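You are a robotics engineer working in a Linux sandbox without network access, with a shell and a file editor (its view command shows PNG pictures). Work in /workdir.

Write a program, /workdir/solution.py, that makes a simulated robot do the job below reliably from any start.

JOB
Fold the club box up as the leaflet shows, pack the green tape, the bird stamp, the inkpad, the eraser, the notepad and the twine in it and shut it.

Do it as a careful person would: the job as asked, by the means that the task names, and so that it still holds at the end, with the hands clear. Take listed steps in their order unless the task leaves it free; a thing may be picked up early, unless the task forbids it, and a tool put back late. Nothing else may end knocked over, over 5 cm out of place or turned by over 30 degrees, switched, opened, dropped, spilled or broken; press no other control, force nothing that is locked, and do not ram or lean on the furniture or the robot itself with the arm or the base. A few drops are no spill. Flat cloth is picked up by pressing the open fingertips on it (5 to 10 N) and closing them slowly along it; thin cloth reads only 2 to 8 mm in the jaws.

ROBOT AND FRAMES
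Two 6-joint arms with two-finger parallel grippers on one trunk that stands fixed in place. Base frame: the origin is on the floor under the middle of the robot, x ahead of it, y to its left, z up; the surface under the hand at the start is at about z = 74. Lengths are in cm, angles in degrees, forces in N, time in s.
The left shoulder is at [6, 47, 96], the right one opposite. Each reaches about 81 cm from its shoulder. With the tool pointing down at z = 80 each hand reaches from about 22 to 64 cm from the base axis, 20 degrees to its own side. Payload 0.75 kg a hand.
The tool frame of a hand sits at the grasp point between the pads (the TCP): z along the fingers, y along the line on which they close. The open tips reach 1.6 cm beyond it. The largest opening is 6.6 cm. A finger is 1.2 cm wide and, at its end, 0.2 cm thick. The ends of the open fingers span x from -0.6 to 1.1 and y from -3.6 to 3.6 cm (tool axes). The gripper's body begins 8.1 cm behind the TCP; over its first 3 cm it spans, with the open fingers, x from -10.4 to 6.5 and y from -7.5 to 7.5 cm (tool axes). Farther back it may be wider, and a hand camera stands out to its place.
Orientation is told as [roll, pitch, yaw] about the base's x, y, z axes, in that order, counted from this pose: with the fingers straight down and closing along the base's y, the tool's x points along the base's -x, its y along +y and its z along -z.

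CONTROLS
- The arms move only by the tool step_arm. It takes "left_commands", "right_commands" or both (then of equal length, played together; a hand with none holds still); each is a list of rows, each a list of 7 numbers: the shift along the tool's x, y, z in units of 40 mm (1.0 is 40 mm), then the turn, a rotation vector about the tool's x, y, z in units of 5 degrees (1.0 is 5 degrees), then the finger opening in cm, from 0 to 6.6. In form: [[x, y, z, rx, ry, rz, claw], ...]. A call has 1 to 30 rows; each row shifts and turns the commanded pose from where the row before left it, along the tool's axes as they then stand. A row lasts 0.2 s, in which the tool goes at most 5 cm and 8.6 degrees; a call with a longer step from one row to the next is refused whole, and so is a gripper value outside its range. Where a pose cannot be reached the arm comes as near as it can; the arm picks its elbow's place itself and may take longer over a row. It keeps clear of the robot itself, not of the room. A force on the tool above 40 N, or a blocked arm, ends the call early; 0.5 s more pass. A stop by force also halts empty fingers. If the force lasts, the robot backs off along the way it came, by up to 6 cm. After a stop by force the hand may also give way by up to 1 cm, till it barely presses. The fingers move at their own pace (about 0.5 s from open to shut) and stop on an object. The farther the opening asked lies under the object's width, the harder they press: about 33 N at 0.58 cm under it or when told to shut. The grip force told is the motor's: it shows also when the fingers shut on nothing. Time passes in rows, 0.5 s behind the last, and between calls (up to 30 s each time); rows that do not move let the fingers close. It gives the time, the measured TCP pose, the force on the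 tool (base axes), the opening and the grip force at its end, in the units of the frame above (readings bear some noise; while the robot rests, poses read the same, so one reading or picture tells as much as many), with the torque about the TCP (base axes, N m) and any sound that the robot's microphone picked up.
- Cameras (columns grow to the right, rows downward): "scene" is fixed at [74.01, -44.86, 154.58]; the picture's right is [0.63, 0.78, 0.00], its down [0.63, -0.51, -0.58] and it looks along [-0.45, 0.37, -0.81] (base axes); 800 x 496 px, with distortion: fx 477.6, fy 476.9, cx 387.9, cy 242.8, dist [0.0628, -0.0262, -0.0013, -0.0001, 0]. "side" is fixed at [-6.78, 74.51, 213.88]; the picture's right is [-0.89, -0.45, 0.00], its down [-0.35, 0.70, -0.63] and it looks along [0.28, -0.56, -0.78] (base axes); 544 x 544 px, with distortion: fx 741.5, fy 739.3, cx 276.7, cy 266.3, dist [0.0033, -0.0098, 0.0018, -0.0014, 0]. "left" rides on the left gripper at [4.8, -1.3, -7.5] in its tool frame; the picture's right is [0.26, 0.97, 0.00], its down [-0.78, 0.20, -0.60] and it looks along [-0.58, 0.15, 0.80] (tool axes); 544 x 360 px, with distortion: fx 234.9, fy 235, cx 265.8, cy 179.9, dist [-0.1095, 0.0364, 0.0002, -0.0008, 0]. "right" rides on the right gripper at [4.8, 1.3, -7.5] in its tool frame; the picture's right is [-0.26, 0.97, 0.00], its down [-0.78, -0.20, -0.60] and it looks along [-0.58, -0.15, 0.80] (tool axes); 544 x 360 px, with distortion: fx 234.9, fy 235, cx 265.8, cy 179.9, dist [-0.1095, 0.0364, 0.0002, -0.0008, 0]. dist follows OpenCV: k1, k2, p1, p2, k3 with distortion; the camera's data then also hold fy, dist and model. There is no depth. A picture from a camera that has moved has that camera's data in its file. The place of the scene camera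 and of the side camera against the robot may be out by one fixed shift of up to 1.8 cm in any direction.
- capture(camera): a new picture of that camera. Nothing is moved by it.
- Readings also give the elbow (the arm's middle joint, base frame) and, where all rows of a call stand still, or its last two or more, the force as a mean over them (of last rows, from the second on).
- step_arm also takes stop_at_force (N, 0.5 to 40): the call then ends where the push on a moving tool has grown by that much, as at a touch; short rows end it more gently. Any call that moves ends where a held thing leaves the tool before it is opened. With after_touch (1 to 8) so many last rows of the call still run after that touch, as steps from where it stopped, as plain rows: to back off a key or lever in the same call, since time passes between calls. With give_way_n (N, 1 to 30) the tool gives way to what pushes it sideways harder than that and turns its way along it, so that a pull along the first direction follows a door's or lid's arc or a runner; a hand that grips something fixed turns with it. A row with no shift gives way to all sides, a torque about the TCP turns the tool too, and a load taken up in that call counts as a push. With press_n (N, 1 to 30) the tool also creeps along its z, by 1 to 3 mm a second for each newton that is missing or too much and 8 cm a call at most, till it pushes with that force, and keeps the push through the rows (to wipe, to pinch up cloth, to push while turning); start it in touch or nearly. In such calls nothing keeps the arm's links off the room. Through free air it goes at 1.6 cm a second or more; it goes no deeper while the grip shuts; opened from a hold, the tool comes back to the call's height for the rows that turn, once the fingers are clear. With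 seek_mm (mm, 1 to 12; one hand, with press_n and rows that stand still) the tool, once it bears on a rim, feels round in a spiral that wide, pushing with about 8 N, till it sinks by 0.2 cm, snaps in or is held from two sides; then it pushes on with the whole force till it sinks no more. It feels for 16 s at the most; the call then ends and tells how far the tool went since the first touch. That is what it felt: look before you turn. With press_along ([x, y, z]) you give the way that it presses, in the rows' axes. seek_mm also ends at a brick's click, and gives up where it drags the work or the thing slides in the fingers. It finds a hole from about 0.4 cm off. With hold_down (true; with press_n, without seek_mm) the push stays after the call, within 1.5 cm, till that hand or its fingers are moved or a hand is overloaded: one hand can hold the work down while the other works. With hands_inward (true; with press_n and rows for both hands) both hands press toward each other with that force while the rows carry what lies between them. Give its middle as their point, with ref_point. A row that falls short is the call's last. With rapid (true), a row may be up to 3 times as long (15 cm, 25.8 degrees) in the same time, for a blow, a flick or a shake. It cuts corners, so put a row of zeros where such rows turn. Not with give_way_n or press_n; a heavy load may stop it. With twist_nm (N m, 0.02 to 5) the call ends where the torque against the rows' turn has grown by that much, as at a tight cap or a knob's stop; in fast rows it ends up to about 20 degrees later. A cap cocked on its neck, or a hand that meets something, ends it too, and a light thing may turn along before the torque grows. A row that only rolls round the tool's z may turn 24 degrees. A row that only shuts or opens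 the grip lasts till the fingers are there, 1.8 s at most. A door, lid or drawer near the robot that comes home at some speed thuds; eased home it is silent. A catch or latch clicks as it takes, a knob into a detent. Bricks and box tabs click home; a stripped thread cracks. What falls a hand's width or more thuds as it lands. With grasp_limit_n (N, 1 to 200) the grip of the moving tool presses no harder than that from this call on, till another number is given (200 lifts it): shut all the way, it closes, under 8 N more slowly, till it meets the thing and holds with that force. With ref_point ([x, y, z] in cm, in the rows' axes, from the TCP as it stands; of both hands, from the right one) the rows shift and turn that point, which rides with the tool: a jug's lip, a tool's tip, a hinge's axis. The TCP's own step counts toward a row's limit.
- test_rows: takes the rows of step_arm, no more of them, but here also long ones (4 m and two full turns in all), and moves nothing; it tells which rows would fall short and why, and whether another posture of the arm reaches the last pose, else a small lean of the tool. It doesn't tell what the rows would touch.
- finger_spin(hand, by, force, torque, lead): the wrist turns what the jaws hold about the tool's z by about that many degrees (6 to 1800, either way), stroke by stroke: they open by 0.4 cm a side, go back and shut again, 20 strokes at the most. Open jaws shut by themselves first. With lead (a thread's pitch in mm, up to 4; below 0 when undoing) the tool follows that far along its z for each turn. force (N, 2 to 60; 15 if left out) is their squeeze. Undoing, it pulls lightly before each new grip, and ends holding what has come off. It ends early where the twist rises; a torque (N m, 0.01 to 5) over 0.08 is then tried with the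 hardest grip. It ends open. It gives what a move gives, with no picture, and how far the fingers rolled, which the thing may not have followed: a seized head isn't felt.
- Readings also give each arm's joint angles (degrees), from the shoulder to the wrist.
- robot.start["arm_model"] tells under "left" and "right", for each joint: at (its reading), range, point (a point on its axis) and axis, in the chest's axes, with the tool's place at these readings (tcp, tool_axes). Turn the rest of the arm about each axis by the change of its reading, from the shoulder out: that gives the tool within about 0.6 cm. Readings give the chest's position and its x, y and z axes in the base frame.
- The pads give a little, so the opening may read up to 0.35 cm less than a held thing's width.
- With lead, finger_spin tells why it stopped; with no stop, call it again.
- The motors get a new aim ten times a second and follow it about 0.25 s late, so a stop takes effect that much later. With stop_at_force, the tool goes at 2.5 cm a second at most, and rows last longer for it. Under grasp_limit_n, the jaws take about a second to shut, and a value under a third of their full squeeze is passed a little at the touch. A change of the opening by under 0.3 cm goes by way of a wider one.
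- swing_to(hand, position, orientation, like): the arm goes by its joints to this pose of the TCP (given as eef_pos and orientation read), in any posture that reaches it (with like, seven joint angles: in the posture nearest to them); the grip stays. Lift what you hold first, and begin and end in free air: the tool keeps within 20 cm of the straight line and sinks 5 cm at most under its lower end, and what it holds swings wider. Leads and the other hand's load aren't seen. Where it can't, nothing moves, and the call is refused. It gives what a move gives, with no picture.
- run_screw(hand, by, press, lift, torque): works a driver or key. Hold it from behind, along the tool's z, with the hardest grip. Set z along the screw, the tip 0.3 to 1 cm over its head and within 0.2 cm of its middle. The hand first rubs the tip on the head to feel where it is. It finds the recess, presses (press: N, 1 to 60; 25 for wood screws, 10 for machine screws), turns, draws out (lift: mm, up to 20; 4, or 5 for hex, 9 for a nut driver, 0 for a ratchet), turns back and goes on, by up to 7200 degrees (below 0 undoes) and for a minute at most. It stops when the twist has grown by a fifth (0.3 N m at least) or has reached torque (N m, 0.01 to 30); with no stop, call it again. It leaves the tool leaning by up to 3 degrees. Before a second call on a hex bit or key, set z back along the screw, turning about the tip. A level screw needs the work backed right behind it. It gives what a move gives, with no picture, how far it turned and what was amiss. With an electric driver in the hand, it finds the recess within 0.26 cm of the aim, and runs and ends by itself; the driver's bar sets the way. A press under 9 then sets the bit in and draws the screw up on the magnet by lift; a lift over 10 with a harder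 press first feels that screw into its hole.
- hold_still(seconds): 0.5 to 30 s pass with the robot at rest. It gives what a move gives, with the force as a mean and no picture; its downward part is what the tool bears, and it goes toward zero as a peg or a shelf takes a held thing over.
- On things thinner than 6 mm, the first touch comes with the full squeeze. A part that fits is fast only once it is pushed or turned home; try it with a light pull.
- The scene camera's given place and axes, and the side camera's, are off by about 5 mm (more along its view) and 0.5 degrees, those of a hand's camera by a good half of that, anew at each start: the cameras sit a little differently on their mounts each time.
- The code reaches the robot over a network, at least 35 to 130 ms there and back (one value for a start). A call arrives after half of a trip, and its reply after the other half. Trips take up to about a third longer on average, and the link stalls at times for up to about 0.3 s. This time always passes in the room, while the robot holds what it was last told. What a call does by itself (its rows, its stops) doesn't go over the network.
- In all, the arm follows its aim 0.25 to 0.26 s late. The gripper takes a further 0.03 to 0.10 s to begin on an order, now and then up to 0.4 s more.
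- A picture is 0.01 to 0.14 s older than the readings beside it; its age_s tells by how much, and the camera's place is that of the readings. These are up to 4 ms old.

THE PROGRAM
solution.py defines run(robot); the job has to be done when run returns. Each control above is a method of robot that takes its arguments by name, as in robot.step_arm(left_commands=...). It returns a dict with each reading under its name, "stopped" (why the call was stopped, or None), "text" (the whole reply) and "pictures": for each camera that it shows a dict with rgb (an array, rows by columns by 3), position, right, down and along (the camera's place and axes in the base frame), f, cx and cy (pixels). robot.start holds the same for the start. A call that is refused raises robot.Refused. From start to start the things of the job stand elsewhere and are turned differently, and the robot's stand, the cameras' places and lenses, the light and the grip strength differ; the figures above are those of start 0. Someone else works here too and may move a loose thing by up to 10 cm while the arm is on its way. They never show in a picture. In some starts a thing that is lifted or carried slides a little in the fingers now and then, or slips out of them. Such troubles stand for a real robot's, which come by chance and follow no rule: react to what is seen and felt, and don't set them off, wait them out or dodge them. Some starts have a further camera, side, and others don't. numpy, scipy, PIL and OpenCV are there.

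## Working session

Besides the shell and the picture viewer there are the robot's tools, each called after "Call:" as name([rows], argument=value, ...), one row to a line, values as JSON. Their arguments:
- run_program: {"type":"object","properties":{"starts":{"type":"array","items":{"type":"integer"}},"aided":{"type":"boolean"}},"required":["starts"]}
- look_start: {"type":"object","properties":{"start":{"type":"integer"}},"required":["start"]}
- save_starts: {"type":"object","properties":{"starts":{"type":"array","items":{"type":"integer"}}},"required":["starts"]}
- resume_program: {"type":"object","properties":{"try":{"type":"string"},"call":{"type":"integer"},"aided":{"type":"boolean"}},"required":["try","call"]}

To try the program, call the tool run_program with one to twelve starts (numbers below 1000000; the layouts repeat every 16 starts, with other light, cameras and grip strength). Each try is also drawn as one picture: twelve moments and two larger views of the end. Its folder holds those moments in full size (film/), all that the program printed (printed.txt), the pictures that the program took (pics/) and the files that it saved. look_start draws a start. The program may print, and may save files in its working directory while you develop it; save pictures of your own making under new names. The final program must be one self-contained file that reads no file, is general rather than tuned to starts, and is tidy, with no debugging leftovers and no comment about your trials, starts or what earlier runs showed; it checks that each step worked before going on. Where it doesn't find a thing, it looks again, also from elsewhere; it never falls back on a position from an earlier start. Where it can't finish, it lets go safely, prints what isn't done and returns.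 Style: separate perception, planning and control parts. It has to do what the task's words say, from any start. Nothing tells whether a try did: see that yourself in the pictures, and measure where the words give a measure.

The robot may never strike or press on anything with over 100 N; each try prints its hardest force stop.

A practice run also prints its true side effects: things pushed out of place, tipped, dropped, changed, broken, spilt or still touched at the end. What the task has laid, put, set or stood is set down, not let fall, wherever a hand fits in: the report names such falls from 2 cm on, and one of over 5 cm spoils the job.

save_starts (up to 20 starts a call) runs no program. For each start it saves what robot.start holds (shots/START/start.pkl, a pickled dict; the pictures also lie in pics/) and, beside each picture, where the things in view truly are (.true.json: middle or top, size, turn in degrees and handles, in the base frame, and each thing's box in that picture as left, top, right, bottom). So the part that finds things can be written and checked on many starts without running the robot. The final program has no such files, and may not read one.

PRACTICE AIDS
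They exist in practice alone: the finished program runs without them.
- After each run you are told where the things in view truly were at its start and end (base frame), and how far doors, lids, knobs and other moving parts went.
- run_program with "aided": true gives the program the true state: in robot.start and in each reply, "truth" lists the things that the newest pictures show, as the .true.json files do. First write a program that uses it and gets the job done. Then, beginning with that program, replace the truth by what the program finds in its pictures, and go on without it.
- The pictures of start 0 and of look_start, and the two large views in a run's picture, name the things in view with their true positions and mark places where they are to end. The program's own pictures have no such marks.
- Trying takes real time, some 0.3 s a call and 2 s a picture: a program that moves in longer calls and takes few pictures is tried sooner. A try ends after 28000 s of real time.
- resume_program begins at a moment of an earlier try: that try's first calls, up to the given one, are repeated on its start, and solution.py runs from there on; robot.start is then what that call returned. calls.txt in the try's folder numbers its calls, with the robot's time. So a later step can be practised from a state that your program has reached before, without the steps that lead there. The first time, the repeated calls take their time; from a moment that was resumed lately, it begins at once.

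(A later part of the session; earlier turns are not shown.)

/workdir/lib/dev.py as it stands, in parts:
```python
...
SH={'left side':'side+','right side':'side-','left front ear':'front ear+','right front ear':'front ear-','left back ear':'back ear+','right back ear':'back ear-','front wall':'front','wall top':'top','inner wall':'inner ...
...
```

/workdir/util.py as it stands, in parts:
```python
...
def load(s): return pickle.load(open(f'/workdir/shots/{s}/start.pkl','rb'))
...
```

```bash
cd /workdir/runs; for s in 0 1 3 8 10 12 13; do echo == $s; awk '/CK s3/{f=1} /CK s5/{f=0} f' 053_start$s/log.txt | cut -c1-190 | grep -v "pinched\|tipped\| out \|45 10 10\|96 12 8"| head -34; done
```

```text
== 0
CK s3 272 t=438 wall 830 cpu 46
279 carried r [ 0.6 -9.   2.9] F [-6 -6  1] w 0.18 | [36.6, -6.1] 2.0  
287 look leriscsi 0.95 [36.4 -6.   2.3] err [-0.2  0.1  0.3] 
306 96 35 3 l [-3.2  7.4  7.7] F [-6  7  3] w 0.22 | [37.0, -8.2] 5.0 34 front ear+=99 top=28
307 92 62 0 l [-2.5  7.5  6.6] F [0 2 7] w 0.18 | [36.9, -8.2] 5.0 33 top=46 inner=17 back=2
308 held l [-2.6  7.5  6.5] F [-1  3  6] w 0.18 | [36.9, -8.2] 5.0 32 front ear+=101
309 52 30 0 l [-8.9  7.5  7.3] F [ 3 -6  1] w 0.18 | [36.8, -8.5] 5.0 30 front ear+=87 front=53 top=25 inner=5
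314 down r [5.5 4.9 7.3] F [ 7  9 -3] w 1.98 | [36.7, -6.6] 5.0  back ear+=87
321 look leriscsi 0.91 [36.5 -6.5  5. ] err [-0.2  0.1  0. ] front:55/52 top:30/25 inner:-4/5
CK s4 321 t=519 wall 969 cpu 52
332 55 30 -3.89 0.60 r [-9.8 -5.1  7.4] F [-5 -5  1] w 0.0 | [36.7, -6.8] 5.0  
333 66 42 4 0.30 r [-6.8 -5.   7.9] F [-6 -4  3] w 0.0 | [36.7, -6.8] 5.0  front=66 top=29
334 80 58 8 r [-4.6 -4.8  6.8] F [-8 -4  3] w 1.84 | [36.7, -6.8] 5.0  front ear-=94 front=91 top=35 inner=8
335 84 78 12 r [-4.7 -4.8  5.5] F [-10  -8  12] w 4.28 | [36.8, -6.8] 5.0  front ear-=103 inner=49
336 86 88 25 r [-4.3 -4.6  4.8] F [-10  -6  23] w 4.25 | [36.8, -6.8] 5.0  inner=67
337 87 92 40 r [-4.3 -4.8  2.6] F [3 1 5] w 4.21 | [36.8, -6.8] 5.0  front ear-=89 front=88 top=49 inner=89
338 88 94 52 r [-4.2 -4.8  2. ] F [3 2 8] w 3.71 | [36.8, -6.8] 5.0  inner=96
339 89 94 62 r [-4.3 -4.8  1.4] F [4 1 7] w 3.28 | [36.8, -6.8] 5.0  inner=104
342 low r [-5.  -5.   1.1] F [5 1 7] w 3.28 | [36.8, -6.8] 5.0  top=52 inner=112
346 shut r [-5.7 -5.1  0.5] F [0 0 2] w 0.83 | [36.0, -6.9] 4.0 1 front ear+=90 side-=88 front=91 top=58 inner=121 back=-0
348 look lesc 0.86 [35.9 -6.8  4.9] err [-0.1  0.1  0.9] top:72/58 inner:107/121 side+:85/79
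   STOP 351 ['stopped in row 4 (right hand): the held thing left the tool; the commanded pose is now the measured one']
356 press 10 l [-5.3  6.   4.9] F [ 4 -6 13] w 0.0 | [35.9, -6.9] 4.0 1 side+=88
357 press 17 l [-5.4  6.1  4.9] F [ 3 -7 16] w 0.0 | [35.9, -6.9] 5.0 2 top=62 inner=118
358 press 24 l [-5.4  6.1  4.8] F [ 3 -9 18] w 0.0 | [35.9, -6.8] 5.0 2 top=66 inner=114
367 look leriscsi 0.79 [35.4 -8.3  1.1] err [0.  0.1 0.1] front:49/88 top:120/58 inner:104/101
   STOP 375 ['stops so far: 1, the hardest at 52 N', 'stopped in row 13 (right hand): the force on the tool passed its limit at 52 N (the readings are from after the stop); the commanded pos
375 trouble stopped in row 13 (right hand): the force on the tool passed its limit at 52 N (the readings are from after the stop); the commanded pose is now the measured one
385 look leriscsi 0.86 [36.6 -8.4  3.7] err [-0.1  0.1  0.7] front:42/45 top:87/38 inner:-16/70
== 1
CK s3 287 t=441 wall 801 cpu 48
306 96 35 3 l [-2.8  7.5  7.6] F [-5  7  3] w 0.2 | [36.2, -7.2] 0.0 33 front ear+=96 front=89 top=34
307 92 62 0 l [-2.2  7.6  6.6] F [3 0 9] w 0.2 | [36.0, -7.3] 0.0 32 front ear+=103 top=41 inner=23
308 held l [-2.3  7.5  6.4] F [2 1 7] w 0.2 | [35.8, -7.4] 0.0 32 
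309 52 30 0 l [-9.   7.5  7.2] F [ 4 -6  2] w 0.16 | [35.9, -7.3] 0.0 33 front ear+=87 front=50 top=23 inner=12
314 down r [5.7 5.5 7.6] F [ 7  9 -3] w 2.0 | [35.6, -5.8] 1.0  
321 look leriscsi 0.86 [35.8 -5.5  1.2] err [0.2 0.3 0.2] front:52/50 top:26/20 inner:3/11
CK s4 321 t=502 wall 902 cpu 52
332 52 26 2.85 0.60 r [-10.1  -5.1   7.1] F [-4 -5  1] w 0.0 | [35.5, -5.7] 1.0  
333 66 42 4 0.30 r [-6.9 -5.1  7.9] F [-5 -5  1] w 0.0 | [35.5, -5.7] 1.0  front=66 top=25
334 80 58 8 r [-4.5 -4.8  6.8] F [-7 -6  2] w 1.84 | [35.5, -5.7] 1.0  front=91 top=31 front ear-=97
335 84 78 12 r [-4.3 -4.7  5.7] F [-5 -4  9] w 4.32 | [35.5, -5.7] 1.0  front=94 top=50 inner=24 front ear-=124
336 86 88 25 r [-4.1 -4.6  5.3] F [ -9 -11  28] w 4.2 | [35.5, -5.7] 1.0  inner=31 front ear-=120
   STOP 337 ['stops so far: 1, the hardest at 42 N', 'stopped in row 4 (right hand): the force on the tool passed its limit at 42 N (the readings are from after the stop); the commanded pose
337 trouble stopped in row 4 (right hand): the force on the tool passed its limit at 42 N (the readings are from after the stop); the commanded pose is now the measured one
347 look leriscsi 0.85 [40.9 -5.   9. ] err [ 0.2  0.2 -0. ] front:54/53 top:28/30 inner:17/14
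358 54 28 17 0.60 r [-9.  -5.3  7.6] F [-6 -4  2] w 0.0 | [40.7, -5.1] 9.0  side+=83 front=53 top=30 inner=14 front ear-=87
359 66 42 4 0.30 r [-7.  -5.2  7.8] F [-7 -4  1] w 0.0 | [40.7, -5.1] 9.0  front=60
360 80 58 8 r [-4.7 -5.2  6.8] F [-8 -5  2] w 1.84 | [40.7, -5.1] 9.0  front=86 top=39
361 84 78 12 r [-4.5 -5.2  5.6] F [-5 -4  5] w 4.32 | [40.7, -5.1] 9.0  front=90 top=56 inner=26 front ear-=96
362 86 88 25 r [-4.2 -5.1  4.4] F [-1 -3 11] w 4.28 | [40.7, -5.1] 9.0  top=63 inner=42 side-=86
363 87 92 40 r [-4.4 -5.   2.7] F [1 0 6] w 4.16 | [40.7, -5.1] 9.0  top=92 side-=89 front ear-=91
364 88 94 52 r [-4.4 -4.9  2. ] F [6 2 6] w 3.76 | [40.6, -5.1] 9.0  top=97 inner=45
365 89 94 62 r [-4.5 -4.9  1.7] F [5 2 6] w 3.2 | [40.6, -5.1] 9.0  inner=53
368 low r [-4.9 -4.9  1.2] F [13  5 -3] w 3.28 | [40.6, -5.1] 9.0  inner=61
372 shut r [-5.5 -4.9  1.2] F [1 1 0] w 0.84 | [40.2, -5.0] 8.0 1 top=72 inner=109 back=-0
374 look lesc 0.91 [40.5 -5.   8.7] err [ 0.3 -0.   0.7] 
381 press 10 l [-5.6  6.2  4.7] F [ 2 -3  7] w 0.0 | [40.1, -5.0] 9.0 1 side+=89 top=79 inner=100
   SOUND heard click, click
382 press 17 l [-5.6  6.3  4.7] F [ 2 -4 14] w 0.0 | [40.1, -5.0] 9.0 1 
392 look leriscsi 0.90 [40.3 -4.8  8.5] err [0.4 0.  0.5] front:89/89 top:83/81 inner:98/98
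== 3
CK s3 417 t=739 wall 1166 cpu 77
437 96 35 3 l [-3.1  7.5  7.3] F [-6  7  2] w 0.21 | [37.7, -7.7] 0.0 33 top=29
438 92 62 0 l [-2.5  7.5  6.2] F [3 0 6] w 0.2 | [37.6, -7.7] 0.0 33 front ear+=94 top=48 back=2
439 held l [-2.6  7.5  6.1] F [-1  3  4] w 0.2 | [37.6, -7.8] 0.0 32 
440 52 30 0 l [-8.8  7.6  7.2] F [ 5 -5  1] w 0.21 | [37.6, -8.0] 0.0 30 front ear+=87 inner=3 top=29 front=51
445 down r [5.4 4.5 7.2] F [ 8  9 -2] w 2.0 | [37.5, -6.1] 0.0  
452 look leriscsi 0.89 [37.  -6.2  0.3] err [-0.5 -0.1  0.3] front:52/51 top:32/26 inner:-5/1
CK s4 452 t=802 wall 1271 cpu 81
463 52 32 -4.66 0.60 r [-10.3  -4.7   7.3] F [-4 -6  1] w 0.0 | [37.5, -6.1] 0.0  
464 66 42 4 0.30 r [-7.  -4.7  8.2] F [-6 -6  2] w 0.0 | [37.5, -6.1] 0.0  top=32 front=66
465 80 58 8 r [-4.7 -4.8  7. ] F [-7 -5  2] w 1.81 | [37.5, -6.1] 0.0  top=37 front=91 front ear-=92
466 84 78 12 r [-4.4 -4.7  5.5] F [-7 -8  6] w 4.26 | [37.5, -6.1] 0.0  inner=12 top=68 front ear-=98
467 86 88 25 r [-4.2 -4.6  4.1] F [0 1 6] w 4.37 | [37.5, -6.1] 0.0  top=92 front ear-=93 side-=90
468 87 92 40 r [-4.3 -4.5  3. ] F [2 0 9] w 4.17 | [37.5, -6.1] 0.0  inner=25 top=98
469 88 94 52 r [-4.3 -4.5  2.2] F [5 2 7] w 3.75 | [37.5, -6.1] 0.0  inner=39 front ear-=90
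470 89 94 62 r [-4.6 -4.6  1.7] F [5 2 7] w 3.3 | [37.5, -6.1] 0.0  inner=51
474 low r [-4.8 -5.   1.1] F [10  8 -3] w 3.36 | [37.5, -6.1] 0.0  inner=59
478 shut r [-5.6 -5.1  1. ] F [3 3 0] w 4.13 | [36.1, -6.0] -1.0  inner=82 top=44 front=78
480 look lesc 0.89 [35.7 -6.1 -1. ] err [-0.4 -0.1  0. ] top:69/44 inner:105/82
487 press 10 l [-5.1  5.8  5.1] F [ 2 -1 20] w 0.0 | [36.2, -6.1] -1.0 2 inner=87 top=41 side+=89
488 press 17 l [-5.1  5.8  5.1] F [ 3 -5 23] w 0.0 | [36.2, -6.1] -1.0 2 
489 press 24 l [-5.2  5.9  5.1] F [ 5 -7 28] w 0.0 | [36.2, -6.1] -1.0 3 
499 look leriscsi 0.89 [35.4 -7.9  0. ] err [-0.4 -0.1  0. ] front:49/76 top:60/32 inner:80/94
510 49 60 80 0.60 r [-5.7 -4.9  4.8] F [-1 -4 15] w 1.46 | [35.9, -7.9] 0.0  inner=59 top=62 front=56 side+=86
511 86 88 25 r [-4.7 -4.6  4.4] F [-8 -7 14] w 4.4 | [35.9, -7.9] 0.0  inner=61 top=56 front=73 front ear-=112
   STOP 512 ['stops so far: 1, the hardest at 48 N', 'stopped in row 4 (right hand): the force on the tool passed its limit at 48 N (the readings are from after the stop); the commanded pose
512 trouble stopped in row 4 (right hand): the force on the tool passed its limit at 48 N (the readings are from after the stop); the commanded pose is now the measured one
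522 look leriscsi 0.90 [35.8 -7.9  0.6] err [-0.4 -0.  -0.4] front:49/52 top:57/46 inner:80/54
== 8
CK s3 279 t=436 wall 772 cpu 47
299 96 35 3 l [-3.   7.5  7.7] F [-2  7  3] w 0.18 | [37.1, -8.0] 3.0 33 front ear+=98 front=91 top=30
300 92 62 0 l [-2.3  7.6  6.6] F [1 3 6] w 0.18 | [36.9, -8.0] 3.0 32 back=1 front ear+=105 top=43 inner=22
301 held l [-2.3  7.6  6.5] F [0 4 6] w 0.18 | [36.9, -8.0] 3.0 32 
302 52 30 0 l [-9.   7.4  7.3] F [ 2 -6  2] w 0.18 | [37.0, -8.2] 3.0 32 front ear+=87 front=50 top=24 inner=10
307 down r [5.6 6.  8.1] F [-1 -1 -4] w 1.98 | [36.6, -6.3] 3.0  back ear+=87
313 look leriscsi 0.92 [36.  -6.   3.5] err [-0.6  0.3  0.5] front:50/50 top:33/23 inner:0/10
CK s4 313 t=497 wall 869 cpu 50
323 50 33 0.01 0.60 r [-10.1  -5.2   7.4] F [-4 -6  0] w 0.0 | [36.6, -6.4] 3.0  
324 66 42 4 0.30 r [-6.8 -5.   8.1] F [-5 -5  1] w 0.0 | [36.6, -6.4] 3.0  front=64 top=27
325 80 58 8 r [-4.5 -4.8  7.1] F [-7 -6  2] w 1.83 | [36.6, -6.4] 3.0  front=90 top=30 front ear-=93
326 84 78 12 r [-4.4 -4.8  5.7] F [-7 -7  8] w 4.35 | [36.6, -6.4] 3.0  front=94 top=52 inner=21 front ear-=118
327 86 88 25 r [-4.2 -4.7  5.3] F [ -8 -10  26] w 4.23 | [36.6, -6.4] 3.0  inner=28
   STOP 328 ['stops so far: 1, the hardest at 41 N', 'stopped in row 4 (right hand): the force on the tool passed its limit at 41 N (the readings are from after the stop); the commanded pose
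328 trouble stopped in row 4 (right hand): the force on the tool passed its limit at 41 N (the readings are from after the stop); the commanded pose is now the measured one
338 look leriscsi 0.91 [37.9 -6.2  7.5] err [-0.5  0.1  0.5] front:49/53 top:49/33 inner:2/12
349 49 49 1.57 0.60 r [-9.  -5.   7.4] F [-5 -5  1] w 0.0 | [38.4, -6.3] 7.0  side-=84 side+=84 front=53 top=33 inner=12 front ear-=87
350 66 42 4 0.30 r [-6.8 -5.   8. ] F [-7 -5  1] w 0.0 | [38.4, -6.3] 7.0  front=61
351 80 58 8 r [-4.5 -4.9  6.9] F [-8 -4  2] w 1.83 | [38.4, -6.3] 7.0  front=84 top=44 inner=16
352 84 78 12 r [-4.3 -4.9  5.5] F [-6 -4  4] w 4.29 | [38.4, -6.3] 7.0  front=91 top=58 inner=23 front ear-=96
353 86 88 25 r [-4.1 -4.8  4. ] F [ 0 -1  8] w 4.38 | [38.3, -6.3] 7.0  side-=86 top=67 inner=44
354 87 92 40 r [-4.2 -4.8  2.7] F [2 2 7] w 4.17 | [38.3, -6.3] 7.0  top=87 front ear-=93
355 88 94 52 r [-4.2 -4.7  2. ] F [4 1 6] w 3.69 | [38.3, -6.2] 7.0  side-=90 front=88 top=97 front ear-=90
356 89 94 62 r [-4.5 -4.7  1.4] F [1 0 5] w 3.24 | [38.3, -6.2] 7.0  inner=55
360 low r [-4.8 -5.   1.2] F [6 4 7] w 3.27 | [38.3, -6.2] 7.0  inner=61
364 shut r [-5.6 -5.4  0.5] F [1 1 9] w 0.87 | [37.8, -6.4] 7.0  front ear+=90 top=72 inner=108
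366 look lesc 0.92 [37.3 -6.3  7.5] err [-0.5  0.1  0.5] 
373 press 10 l [-5.3  6.   4.7] F [ 2 -2 11] w 0.0 | [37.8, -6.5] 7.0  side+=89 top=79 inner=100
   SOUND heard click, click
374 press 17 l [-5.4  6.   4.7] F [ 1 -5 19] w 0.0 | [37.9, -6.4] 7.0 2 
384 look leriscsi 0.94 [37.2 -6.1  7.7] err [-0.5  0.1  0.7] front:89/89 top:82/82 inner:99/98
== 10
CK s3 376 t=599 wall 1072 cpu 64
396 96 35 3 l [-3.1  7.4  7.7] F [-5  6  1] w 0.21 | [36.6, -7.4] 3.0 35 front ear+=100 top=28
397 92 62 0 l [-2.5  7.5  6.8] F [0 3 5] w 0.21 | [36.5, -7.8] 3.0 32 back=2 front ear+=103 top=36 inner=22
398 held l [-2.6  7.5  6.7] F [-2  2  5] w 0.19 | [36.4, -7.9] 3.0 31 
399 52 30 0 l [-8.8  7.6  7.5] F [ 4 -7  0] w 0.19 | [36.4, -8.0] 3.0 30 front=56 front ear+=87 top=18 inner=10
404 down r [5.6 5.5 7.8] F [ 8 11 -1] w 1.98 | [36.2, -5.8] 3.0  front=53 side+=75
411 look leriscsi 0.94 [35.7 -5.9  2.7] err [-0.5 -0.1 -0.3] front:51/53 top:32/18 inner:-2/10
CK s4 411 t=665 wall 1181 cpu 67
422 51 32 -2.17 0.60 r [-9.9 -5.2  7.1] F [-4 -4  1] w 0.0 | [36.3, -5.9] 3.0  
423 66 42 4 0.30 r [-6.7 -5.   7.8] F [-5 -4  2] w 0.0 | [36.3, -5.9] 3.0  front=70 top=21
424 80 58 8 r [-4.5 -4.9  6.7] F [-7 -4  4] w 1.79 | [36.3, -5.9] 3.0  front ear-=105 front=92 top=29 inner=15
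425 84 78 12 r [-4.4 -4.9  5.7] F [-12  -9  17] w 4.26 | [36.3, -5.9] 3.0  front ear-=135 front=96 top=46 inner=25
   STOP 426 ['stops so far: 1, the hardest at 40 N', 'stopped in row 4 (right hand): the force on the tool passed its limit at 40 N (the readings are from after the stop); the commanded pose
426 trouble stopped in row 4 (right hand): the force on the tool passed its limit at 40 N (the readings are from after the stop); the commanded pose is now the measured one
436 look leriscsi 0.93 [40.7 -5.7 12.9] err [-0.5 -0.3 -0.1] front:54/54 top:37/26 inner:0/12
447 54 37 0.11 0.60 r [-9.3 -5.   7.8] F [-6 -4  1] w 0.0 | [41.1, -5.4] 13.0  front ear-=88 front=54 side+=78 top=26 inner=12
448 66 42 4 0.30 r [-6.8 -5.   8.1] F [-5 -4  1] w 0.0 | [41.1, -5.4] 13.0  front=64 top=28
449 80 58 8 r [-4.4 -4.9  7.1] F [-7 -3  3] w 1.86 | [41.1, -5.4] 13.0  front ear-=94 front=90 top=32
450 84 78 12 r [-4.4 -4.8  5.8] F [-10  -7  10] w 4.28 | [41.2, -5.4] 13.0  front ear-=98 inner=47
451 86 88 25 r [-4.2 -4.7  5. ] F [-9 -7 19] w 4.24 | [41.2, -5.4] 13.0  inner=62
452 87 92 40 r [-4.  -4.6  3.2] F [3 1 8] w 4.14 | [41.2, -5.4] 13.0  side-=85 front ear-=94 top=50 inner=75
453 88 94 52 r [-4.2 -4.7  2.2] F [2 0 5] w 3.7 | [41.2, -5.4] 13.0  front ear-=89 inner=89
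454 89 94 62 r [-4.4 -4.7  1.6] F [3 0 6] w 3.23 | [41.2, -5.4] 13.0  inner=99
458 low r [-5.2 -5.   1. ] F [5 0 6] w 3.25 | [41.2, -5.4] 13.0  top=54 inner=110
462 shut r [-5.7 -5.2  0.3] F [-2 -3  4] w 0.84 | [40.6, -5.4] 13.0 1 side-=88 front ear+=90 top=59 inner=121
464 look lesc 0.74 [40.3 -5.6 13.1] err [-0.3 -0.2  0.1] top:73/59 inner:107/121
   STOP 466 ['stops so far: 1, the hardest at 40 N', 'stopped in row 1 (right hand): the held thing left the tool; the commanded pose is now the measured one']
   STOP 467 ['stops so far: 1, the hardest at 40 N', 'stopped in row 2 (right hand): the held thing left the tool; the commanded pose is now the measured one']
   STOP 469 ['stops so far: 1, the hardest at 40 N', 'stopped in row 11 (right hand): the held thing left the tool; the commanded pose is now the measured one']
474 press 10 l [-5.3  5.9  4.8] F [-2  3 25] w 0.0 | [40.9, -6.7] 14.0  side+=89 top=76 inner=104
475 press 17 l [-5.3  5.9  4.8] F [-1 -3 33] w 0.0 | [40.9, -6.7] 14.0  
476 press 24 l [-5.3  5.9  4.8] F [ 2 -7 39] w 0.0 | [40.9, -6.7] 14.0 1 inner=101
   STOP 477 ['stops so far: 2, the hardest at 41 N', 'stopped in row 2 (left hand): the force on the tool passed its limit at 41 N (the readings are from after the stop); the commanded pose 
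   SOUND heard click, click
== 12
CK s3 285 t=437 wall 817 cpu 46
305 96 35 3 l [-3.1  7.4  7.6] F [-5  5  1] w 0.2 | [37.1, -8.1] 3.0 34 top=28 front ear+=105
306 92 62 0 l [-2.4  7.5  6.8] F [1 1 7] w 0.2 | [37.0, -8.3] 3.0 32 top=42 inner=17 front ear+=111
307 held l [-2.5  7.4  6.7] F [1 1 6] w 0.2 | [36.9, -8.3] 3.0 32 
308 52 30 0 l [-8.9  7.5  7.4] F [ 4 -8  1] w 0.18 | [36.9, -8.3] 3.0 32 front=56 top=22 inner=7 front ear+=87
313 down r [5.7 4.9 7.4] F [ 7  8 -2] w 1.98 | [36.8, -6.7] 4.0  front=53 back=0
320 look leriscsi 0.87 [35.8 -7.   3.3] err [-1.  -0.3 -0.7] front:52/53 top:32/22 inner:-1/7
CK s4 320 t=499 wall 923 cpu 50
331 52 32 -0.65 0.60 r [-10.   -5.1   7.3] F [-4 -4  1] w 0.0 | [36.7, -6.7] 4.0  
332 66 42 4 0.30 r [-6.9 -5.   7.8] F [-5 -6  2] w 0.0 | [36.7, -6.7] 4.0  front=68 top=26
333 80 58 8 r [-4.7 -4.8  6.7] F [-8 -4  2] w 1.76 | [36.7, -6.7] 4.0  front ear-=99 front=92 top=33 inner=10
334 84 78 12 r [-4.6 -4.8  5.5] F [-8 -7 10] w 4.28 | [36.7, -6.7] 4.0  front ear-=124 front=95 top=58 inner=15
335 86 88 25 r [-4.3 -4.7  5.3] F [-10 -12  32] w 4.15 | [36.8, -6.6] 4.0  
   STOP 336 ['stops so far: 1, the hardest at 44 N', 'stopped in row 4 (right hand): the force on the tool passed its limit at 44 N (the readings are from after the stop); the commanded pose
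336 trouble stopped in row 4 (right hand): the force on the tool passed its limit at 44 N (the readings are from after the stop); the commanded pose is now the measured one
346 look leriscsi 0.89 [40.5 -6.3 13.7] err [-1.  -0.4 -0.3] front:57/54 top:40/33 inner:-5/7
357 57 40 -4.60 0.60 r [-9.  -5.1  7.7] F [-6 -4  1] w 0.0 | [41.4, -5.9] 14.0  front ear-=88 front=54 top=33 inner=7
358 66 42 4 0.30 r [-6.8 -5.   7.9] F [-6 -4  1] w 0.0 | [41.4, -5.9] 14.0  front=62 top=36
359 80 58 8 r [-4.6 -4.9  6.8] F [-8 -3  2] w 1.85 | [41.4, -5.9] 14.0  front ear-=94 front=88 top=41
360 84 78 12 r [-4.4 -4.9  5.9] F [-11  -6  10] w 4.22 | [41.4, -5.9] 14.0  front ear-=106 front=93 top=52 inner=20
361 86 88 25 r [-4.2 -4.8  5. ] F [-5 -5 22] w 4.36 | [41.4, -5.8] 14.0  side-=82 top=45 inner=46
362 87 92 40 r [-4.  -4.7  4.7] F [-12  -9  30] w 3.98 | [41.5, -5.8] 14.0  inner=51
363 88 94 52 r [-3.7 -4.6  4.3] F [-7 -8 31] w 3.61 | [41.5, -5.8] 14.0  front ear-=103 inner=60
364 89 94 62 r [-4.6 -4.9  1.4] F [5 1 6] w 3.24 | [41.5, -5.8] 14.0  front ear-=90 side-=89 front=88 top=90 inner=64
367 low r [-5.  -5.   1.2] F [11  6 -2] w 3.28 | [41.4, -5.8] 14.0  inner=68
371 shut r [-5.4 -4.9  1.2] F [5 1 0] w 0.83 | [41.1, -5.7] 13.0 1 top=72 inner=108 front ear+=90
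373 look lesc 0.80 [40.3 -6.1 13.2] err [-0.8 -0.4  0.2] side-:82/88
380 press 10 l [-5.4  6.1  4.7] F [-1 -2  9] w 0.0 | [41.0, -5.7] 13.0  top=78 inner=101 side+=89
381 press 17 l [-5.5  6.2  4.7] F [ 2 -8 15] w 0.0 | [41.0, -5.7] 13.0 1 
   SOUND heard click, click
382 press 24 l [-5.6  6.2  4.7] F [ 4 -9 21] w 0.0 | [41.0, -5.6] 13.0 2 top=81 inner=98
392 look leriscsi 0.91 [39.9 -5.6 12.9] err [-0.9 -0.2 -0.1] front:89/89 top:83/81 inner:98/98
== 13
CK s3 316 t=504 wall 931 cpu 58
336 96 35 3 l [-2.9  7.4  7.6] F [-4  8  3] w 0.2 | [34.8, -8.0] 4.0 34 front ear+=95 top=30 inner=15
337 92 62 0 l [-2.4  7.5  6.8] F [1 2 8] w 0.2 | [34.6, -8.2] 4.0 33 front ear+=102 top=40 inner=19
338 held l [-2.5  7.4  6.6] F [1 2 7] w 0.2 | [34.6, -8.3] 4.0 32 
339 52 30 0 l [-8.9  7.5  7.3] F [ 4 -6  2] w 0.2 | [34.6, -8.3] 4.0 31 front ear+=87 front=52 top=23 inner=9
344 down r [6.  4.9 7.3] F [ 8  8 -3] w 1.97 | [34.4, -6.6] 4.0  side+=78 back=-0
351 look leriscsi 0.85 [34.3 -6.5  4.2] err [-0.1  0.1  0.2] front:52/52 top:28/21 inner:0/8
CK s4 351 t=568 wall 1041 cpu 62
362 52 28 0.13 0.60 r [-10.1  -5.2   7.2] F [-5 -5  0] w 0.0 | [34.3, -6.6] 4.0  back ear+=87
363 66 42 4 0.30 r [-7.  -5.1  8. ] F [-5 -5  1] w 0.0 | [34.3, -6.6] 4.0  front=68
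364 80 58 8 r [-4.8 -5.   6.8] F [-6 -5  3] w 1.83 | [34.3, -6.6] 4.0  front=91 top=31 inner=12 front ear-=96
365 84 78 12 r [-4.8 -4.9  5.5] F [-15 -14  14] w 4.18 | [34.3, -6.5] 4.0  front=95 top=54 inner=20 front ear-=133
   STOP 366 ['stops so far: 1, the hardest at 40 N', 'stopped in row 4 (right hand): the force on the tool passed its limit at 40 N (the readings are from after the stop); the commanded pose
366 trouble stopped in row 4 (right hand): the force on the tool passed its limit at 40 N (the readings are from after the stop); the commanded pose is now the measured one
376 look leriscsi 0.87 [36.  -6.1  7.2] err [-0.1  0.1  0.2] front:55/54 top:36/30 inner:2/9
387 55 36 1.77 0.60 r [-9.3 -5.2  7.7] F [-5 -4  0] w 0.0 | [36.1, -6.2] 7.0  front=54 top=30 inner=9 side-=81 front ear-=87
388 66 42 4 0.30 r [-6.9 -5.1  8. ] F [-5 -4  1] w 0.0 | [36.0, -6.2] 7.0  front=63 top=33
389 80 58 8 r [-4.5 -5.1  6.9] F [-8 -6  3] w 1.86 | [36.0, -6.2] 7.0  front=89 top=39 front ear-=93
390 84 78 12 r [-4.7 -5.   5.6] F [-9 -7  9] w 4.23 | [36.0, -6.1] 7.0  front=92 top=46 inner=33 front ear-=100
391 86 88 25 r [-4.5 -4.9  4.7] F [-9 -7 21] w 4.15 | [36.0, -6.1] 7.0  top=42 inner=57
392 87 92 40 r [-4.5 -4.8  3. ] F [2 2 6] w 4.12 | [36.0, -6.1] 7.0  top=62 inner=68 side-=86 front ear-=93
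393 88 94 52 r [-4.5 -4.9  2. ] F [3 0 6] w 3.77 | [36.0, -6.1] 7.0  front=87 top=68 inner=76 front ear-=89
394 89 94 62 r [-4.8 -5.   1.3] F [4 2 3] w 3.25 | [36.0, -6.1] 7.0  inner=87
396 low r [-5.  -5.   1.1] F [4 2 4] w 3.22 | [36.0, -6.1] 7.0  
400 shut r [-5.2 -5.1  0.9] F [-1 -3  5] w 0.81 | [36.2, -6.2] 6.0  front=90 inner=111
402 look lesc 0.81 [36.1 -6.2  6.2] err [-0.1  0.   0.2] 
409 press 10 l [-5.3  6.1  5. ] F [ 2 -7 10] w 0.0 | [36.1, -6.1] 6.0  side+=88 top=64 inner=115
410 press 17 l [-5.3  6.2  4.9] F [ 3 -8 14] w 0.0 | [36.1, -6.1] 6.0 1 top=71 inner=109
411 press 24 l [-5.3  6.2  4.8] F [ 3 -7 19] w 0.0 | [36.1, -6.0] 6.0 1 top=75 inner=105
421 look leriscsi 0.88 [35.9 -5.7  5.9] err [-0.   0.1 -0.1] front:90/90 top:82/76 inner:98/102
425 look leriscsi 0.86 [35.9 -5.7  5.9] err [-0.   0.1 -0.1] 
```

```bash
cd /workdir/runs; ls | tr '\n' ' '; echo; grep -H "side[+-]=1[4-9][0-9]" */log.txt | cut -c1-210 | grep -v "^053" | tail -40
```

```text
002_start0 003_start0 004_start0 005_start0 005_start15 005_start5 006_start0 007_start0 008_start0 008_start16 008_start32 008_start48 008_start64 008_start80 009_start0 010_start0 011_start0 012_start0 013_start0 014_start0 015_start0 016_start5 017_start5 018_start5 019_start5 020_start5 021_start5 022_start5 023_start5 024_start5 025_start5 026_start5 027_start5 028_start5 029_start5 030_start5 031_start5 032_start5 033_start5 034_start5 035_start5 036_start5 037_start5 038_start5 039_start5 040_start5 041_start5 042_start5 043_start5 044_start5 045_start5 046_start5 047_start5 049_start16 049_start17 049_start23 049_start24 049_start26 049_start29 050_start1 050_start5 051_start1 051_start10 051_start13 051_start3 052_start0 052_start12 052_start14 052_start5 053_start0 053_start1 053_start10 053_start12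 053_start13 053_start3 053_start5 053_start8 
015_start0/log.txt:77 (155, 0) r [ 0.13 -5.33  3.06] F [-16. -14.  19.] w 1.91 | [38.8, -12.5, 74.1] -83.0 side-=143.5
015_start0/log.txt:80 (168, 0) r [ 0.24 -5.08  2.68] F [-17. -17.  26.] w 1.87 | [38.8, -12.4, 74.1] -83.0 side-=149.8
015_start0/log.txt:83 (174, 0) r [ 0.11 -4.79  2.05] F [-16. -13.  23.] w 1.87 | [38.9, -12.4, 74.1] -83.0 side-=160.9
015_start0/log.txt:86 (176, 10) r [ 0.1  -4.85  1.98] F [-19. -15.  27.] w 1.84 | [38.9, -12.3, 74.1] -83.0 side-=161.4
015_start0/log.txt:87   held r [ 0.1  -4.85  1.98] F [-19. -15.  27.] w 1.84 | [39.0, -12.2, 74.1] -82.0 side-=161.4
024_start5/log.txt:48 over 147.19 r [ 0.06 -5.17  3.1 ] F [-10 -22  21] w 2.4 | [36.0, -5.6, 74.1] -5.0  side-=145 back ear-=-19 front ear-=-19
024_start5/log.txt:49 held 154.85 r [ 0.07 -4.86  2.73] F [ -4 -11   8] w 2.4 | [36.1, -5.6, 74.1] -4.0  side-=152 back ear-=-51 front ear-=-51
024_start5/log.txt:80 over 143.71 l [0.35 5.28 3.3 ] F [-13  20  17] w 2.38 | [36.0, -5.9, 74.1] -5.0  side+=144 back ear+=-16 front ear+=-16
024_start5/log.txt:81 over 149.33 l [0.39 5.07 3.02] F [-14  19  18] w 2.38 | [36.0, -5.9, 74.1] -5.0  side+=149 back ear+=-33 front ear+=-33
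024_start5/log.txt:82 over 156.17 l [0.4  4.88 2.63] F [-10  14  12] w 2.35 | [36.1, -5.9, 74.1] -5.0  side+=156 back ear+=-59 front ear+=-59
024_start5/log.txt:83 held 159.43 l [0.4  4.74 2.47] F [-8 12  9] w 2.38 | [36.1, -5.9, 74.1] -5.0  side+=159 back ear+=-73 front ear+=-73
025_start5/log.txt:47 over 141.35 r [ 0.31 -5.5   3.3 ] F [ -8 -15  12] w 2.4 | [35.9, -6.0, 74.1] -5.0  side-=140 back ear-=-9 front ear-=-9
025_start5/log.txt:49 held 145.79 r [ 0.33 -5.3   3.12] F [ -5 -10   8] w 2.4 | [35.9, -5.9, 74.1] -4.0  side-=144 back ear-=-22 front ear-=-22
025_start5/log.txt:82 held 145.66 l [0.33 5.21 3.19] F [-8 11  8] w 2.4 | [35.8, -6.1, 74.1] -5.0  side+=146 back ear+=-27 front ear+=-27
052_start0/log.txt:117 held 145 r [ 0.3 -4.7  3.6] F [-6 -8  9] w 4.0 | [36.4, -6.1] 3.0  front ear-=-16 side-=142 back ear-=-16
052_start0/log.txt:153 held 145 l [0.2 4.7 3.6] F [-4 10  7] w 4.03 | [36.1, -6.1] 2.0  side+=143 front ear+=-20 back ear+=-20
052_start14/log.txt:118 held 145 r [ 0.2 -4.8  3.5] F [ -6 -10   8] w 4.02 | [36.6, -6.3] -1.0  side-=144 back ear-=-22 front ear-=-22
052_start14/log.txt:155 held 145 l [0.4 4.8 3.6] F [-6 12  7] w 4.05 | [36.5, -6.4] -1.0  front ear+=-20 side+=143 back ear+=-20
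```

```bash
cd /workdir; cat > t34.py <<'E'
import sys,glob,pickle; sys.path[:0]=['/workdir/lib','/workdir']
from rig import *
for s in (5,1,12,3):
    print('==',s)
    for f in sorted(glob.glob('runs/053_start%d/look*.pk'%s)):
        T=pickle.load(open(f,'rb'))[3]
        A={SH[n[9:]]:t['now'] for n,t in T.items() if 'now' in t and n[9:] in SH}
        if A.get('side-',0)>50 and A.get('back',0)<30: print(f[-6:-3],' '.join('%s %.0f'%(k,A.get(k,-99)) for k in ('side-','side+','front ear-','front ear+','back ear-','back ear+','front','top','inner')))
E
python t34.py
```

```text
== 5
115 side- 84 side+ 0 front ear- -10 front ear+ 0 back ear- -10 back ear+ 0 front 0 top -0 inner -0
126 side- 84 side+ 9 front ear- -10 front ear+ 0 back ear- -10 back ear+ 0 front 0 top -0 inner -0
152 side- 84 side+ 86 front ear- -10 front ear+ -12 back ear- -10 back ear+ -12 front 0 top -0 inner -0
181 side- 78 side+ 86 front ear- -10 front ear+ 87 back ear- -10 back ear+ -12 front 0 top -0 inner -0
210 side- 80 side+ 80 front ear- 88 front ear+ 87 back ear- -10 back ear+ -13 front 0 top -0 inner -0
238 side- 82 side+ 80 front ear- 87 front ear+ 87 back ear- 87 back ear+ -13 front -0 top 1 inner -0
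267 side- 82 side+ 84 front ear- 87 front ear+ 87 back ear- 87 back ear+ 86 front -0 top 1 inner -0
302 side- 81 side+ 82 front ear- 87 front ear+ 87 back ear- 87 back ear+ 86 front 52 top 21 inner 8
328 side- 81 side+ 81 front ear- 88 front ear+ 87 back ear- 86 back ear+ 86 front 54 top 34 inner 8
356 side- 88 side+ 81 front ear- 90 front ear+ 90 back ear- 86 back ear+ 86 front 90 top 71 inner 109
374 side- 89 side+ 89 front ear- 90 front ear+ 90 back ear- 86 back ear+ 86 front 89 top 81 inner 98
419 side- 89 side+ 89 front ear- 90 front ear+ 90 back ear- 86 back ear+ 86 front 89 top 81 inner 98
== 1
137 side- 83 side+ 0 front ear- -7 front ear+ 0 back ear- -7 back ear+ 0 front 0 top -0 inner -0
148 side- 83 side+ 9 front ear- -7 front ear+ 0 back ear- -7 back ear+ 0 front 0 top -0 inner -0
174 side- 83 side+ 82 front ear- -7 front ear+ -1 back ear- -7 back ear+ -0 front 0 top -0 inner -0
202 side- 78 side+ 81 front ear- -7 front ear+ 87 back ear- -8 back ear+ -0 front 0 top -0 inner -0
230 side- 80 side+ 74 front ear- 87 front ear+ 87 back ear- -7 back ear+ -2 front 0 top -0 inner -0
259 side- 82 side+ 74 front ear- 87 front ear+ 87 back ear- 87 back ear+ -2 front 0 top 0 inner 0
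287 side- 82 side+ 76 front ear- 87 front ear+ 87 back ear- 87 back ear+ 87 front -0 top 1 inner 0
321 side- 82 side+ 73 front ear- 87 front ear+ 87 back ear- 87 back ear+ 87 front 50 top 20 inner 11
347 side- 83 side+ 83 front ear- 87 front ear+ 87 back ear- 86 back ear+ 87 front 53 top 30 inner 14
374 side- 88 side+ 83 front ear- 90 front ear+ 90 back ear- 86 back ear+ 86 front 90 top 72 inner 108
392 side- 89 side+ 89 front ear- 90 front ear+ 90 back ear- 86 back ear+ 86 front 89 top 81 inner 98
421 side- 89 side+ 89 front ear- 90 front ear+ 90 back ear- 86 back ear+ 86 front 89 top 81 inner 98
== 12
137 side- 83 side+ 0 front ear- -6 front ear+ 0 back ear- -6 back ear+ 0 front 0 top -0 inner -0
147 side- 83 side+ 9 front ear- -6 front ear+ 0 back ear- -6 back ear+ 0 front 0 top -0 inner -0
172 side- 83 side+ 84 front ear- -6 front ear+ -9 back ear- -6 back ear+ -9 front 0 top -0 inner -0
200 side- 76 side+ 84 front ear- -6 front ear+ 87 back ear- -7 back ear+ -9 front 0 top -0 inner -0
229 side- 78 side+ 79 front ear- 88 front ear+ 87 back ear- -7 back ear+ -9 front 0 top -0 inner -0
256 side- 80 side+ 79 front ear- 88 front ear+ 87 back ear- 88 back ear+ -9 front -0 top 0 inner -0
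285 side- 80 side+ 81 front ear- 87 front ear+ 87 back ear- 88 back ear+ 87 front -0 top 1 inner -0
320 side- 79 side+ 79 front ear- 87 front ear+ 87 back ear- 87 back ear+ 87 front 53 top 22 inner 7
346 side- 79 side+ 79 front ear- 88 front ear+ 87 back ear- 87 back ear+ 87 front 54 top 33 inner 7
373 side- 88 side+ 79 front ear- 90 front ear+ 90 back ear- 87 back ear+ 87 front 90 top 72 inner 108
392 side- 89 side+ 89 front ear- 90 front ear+ 90 back ear- 87 back ear+ 87 front 89 top 81 inner 98
421 side- 89 side+ 89 front ear- 90 front ear+ 90 back ear- 87 back ear+ 87 front 89 top 81 inner 98
== 3
266 side- 85 side+ 0 front ear- -11 front ear+ 0 back ear- -11 back ear+ 0 front 0 top -0 inner -0
277 side- 85 side+ 8 front ear- -11 front ear+ 0 back ear- -11 back ear+ 0 front 0 top -0 inner -0
303 side- 85 side+ 85 front ear- -11 front ear+ -12 back ear- -11 back ear+ -12 front 0 top -0 inner -0
331 side- 81 side+ 86 front ear- -11 front ear+ 87 back ear- -11 back ear+ -12 front 0 top -0 inner -0
359 side- 83 side+ 85 front ear- 87 front ear+ 87 back ear- -11 back ear+ -12 front 0 top -0 inner -0
388 side- 86 side+ 85 front ear- 86 front ear+ 87 back ear- 88 back ear+ -12 front -0 top 1 inner -0
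417 side- 86 side+ 86 front ear- 86 front ear+ 87 back ear- 88 back ear+ 86 front -0 top 1 inner -0
452 side- 86 side+ 84 front ear- 86 front ear+ 87 back ear- 88 back ear+ 86 front 51 top 26 inner 1
480 side- 89 side+ 85 front ear- 89 front ear+ 89 back ear- 87 back ear+ 86 front 78 top 44 inner 82
499 side- 86 side+ 89 front ear- 89 front ear+ 89 back ear- 87 back ear+ 86 front 76 top 32 inner 94
522 side- 86 side+ 86 front ear- 86 front ear+ 89 back ear- 87 back ear+ 86 front 52 top 46 inner 54
```

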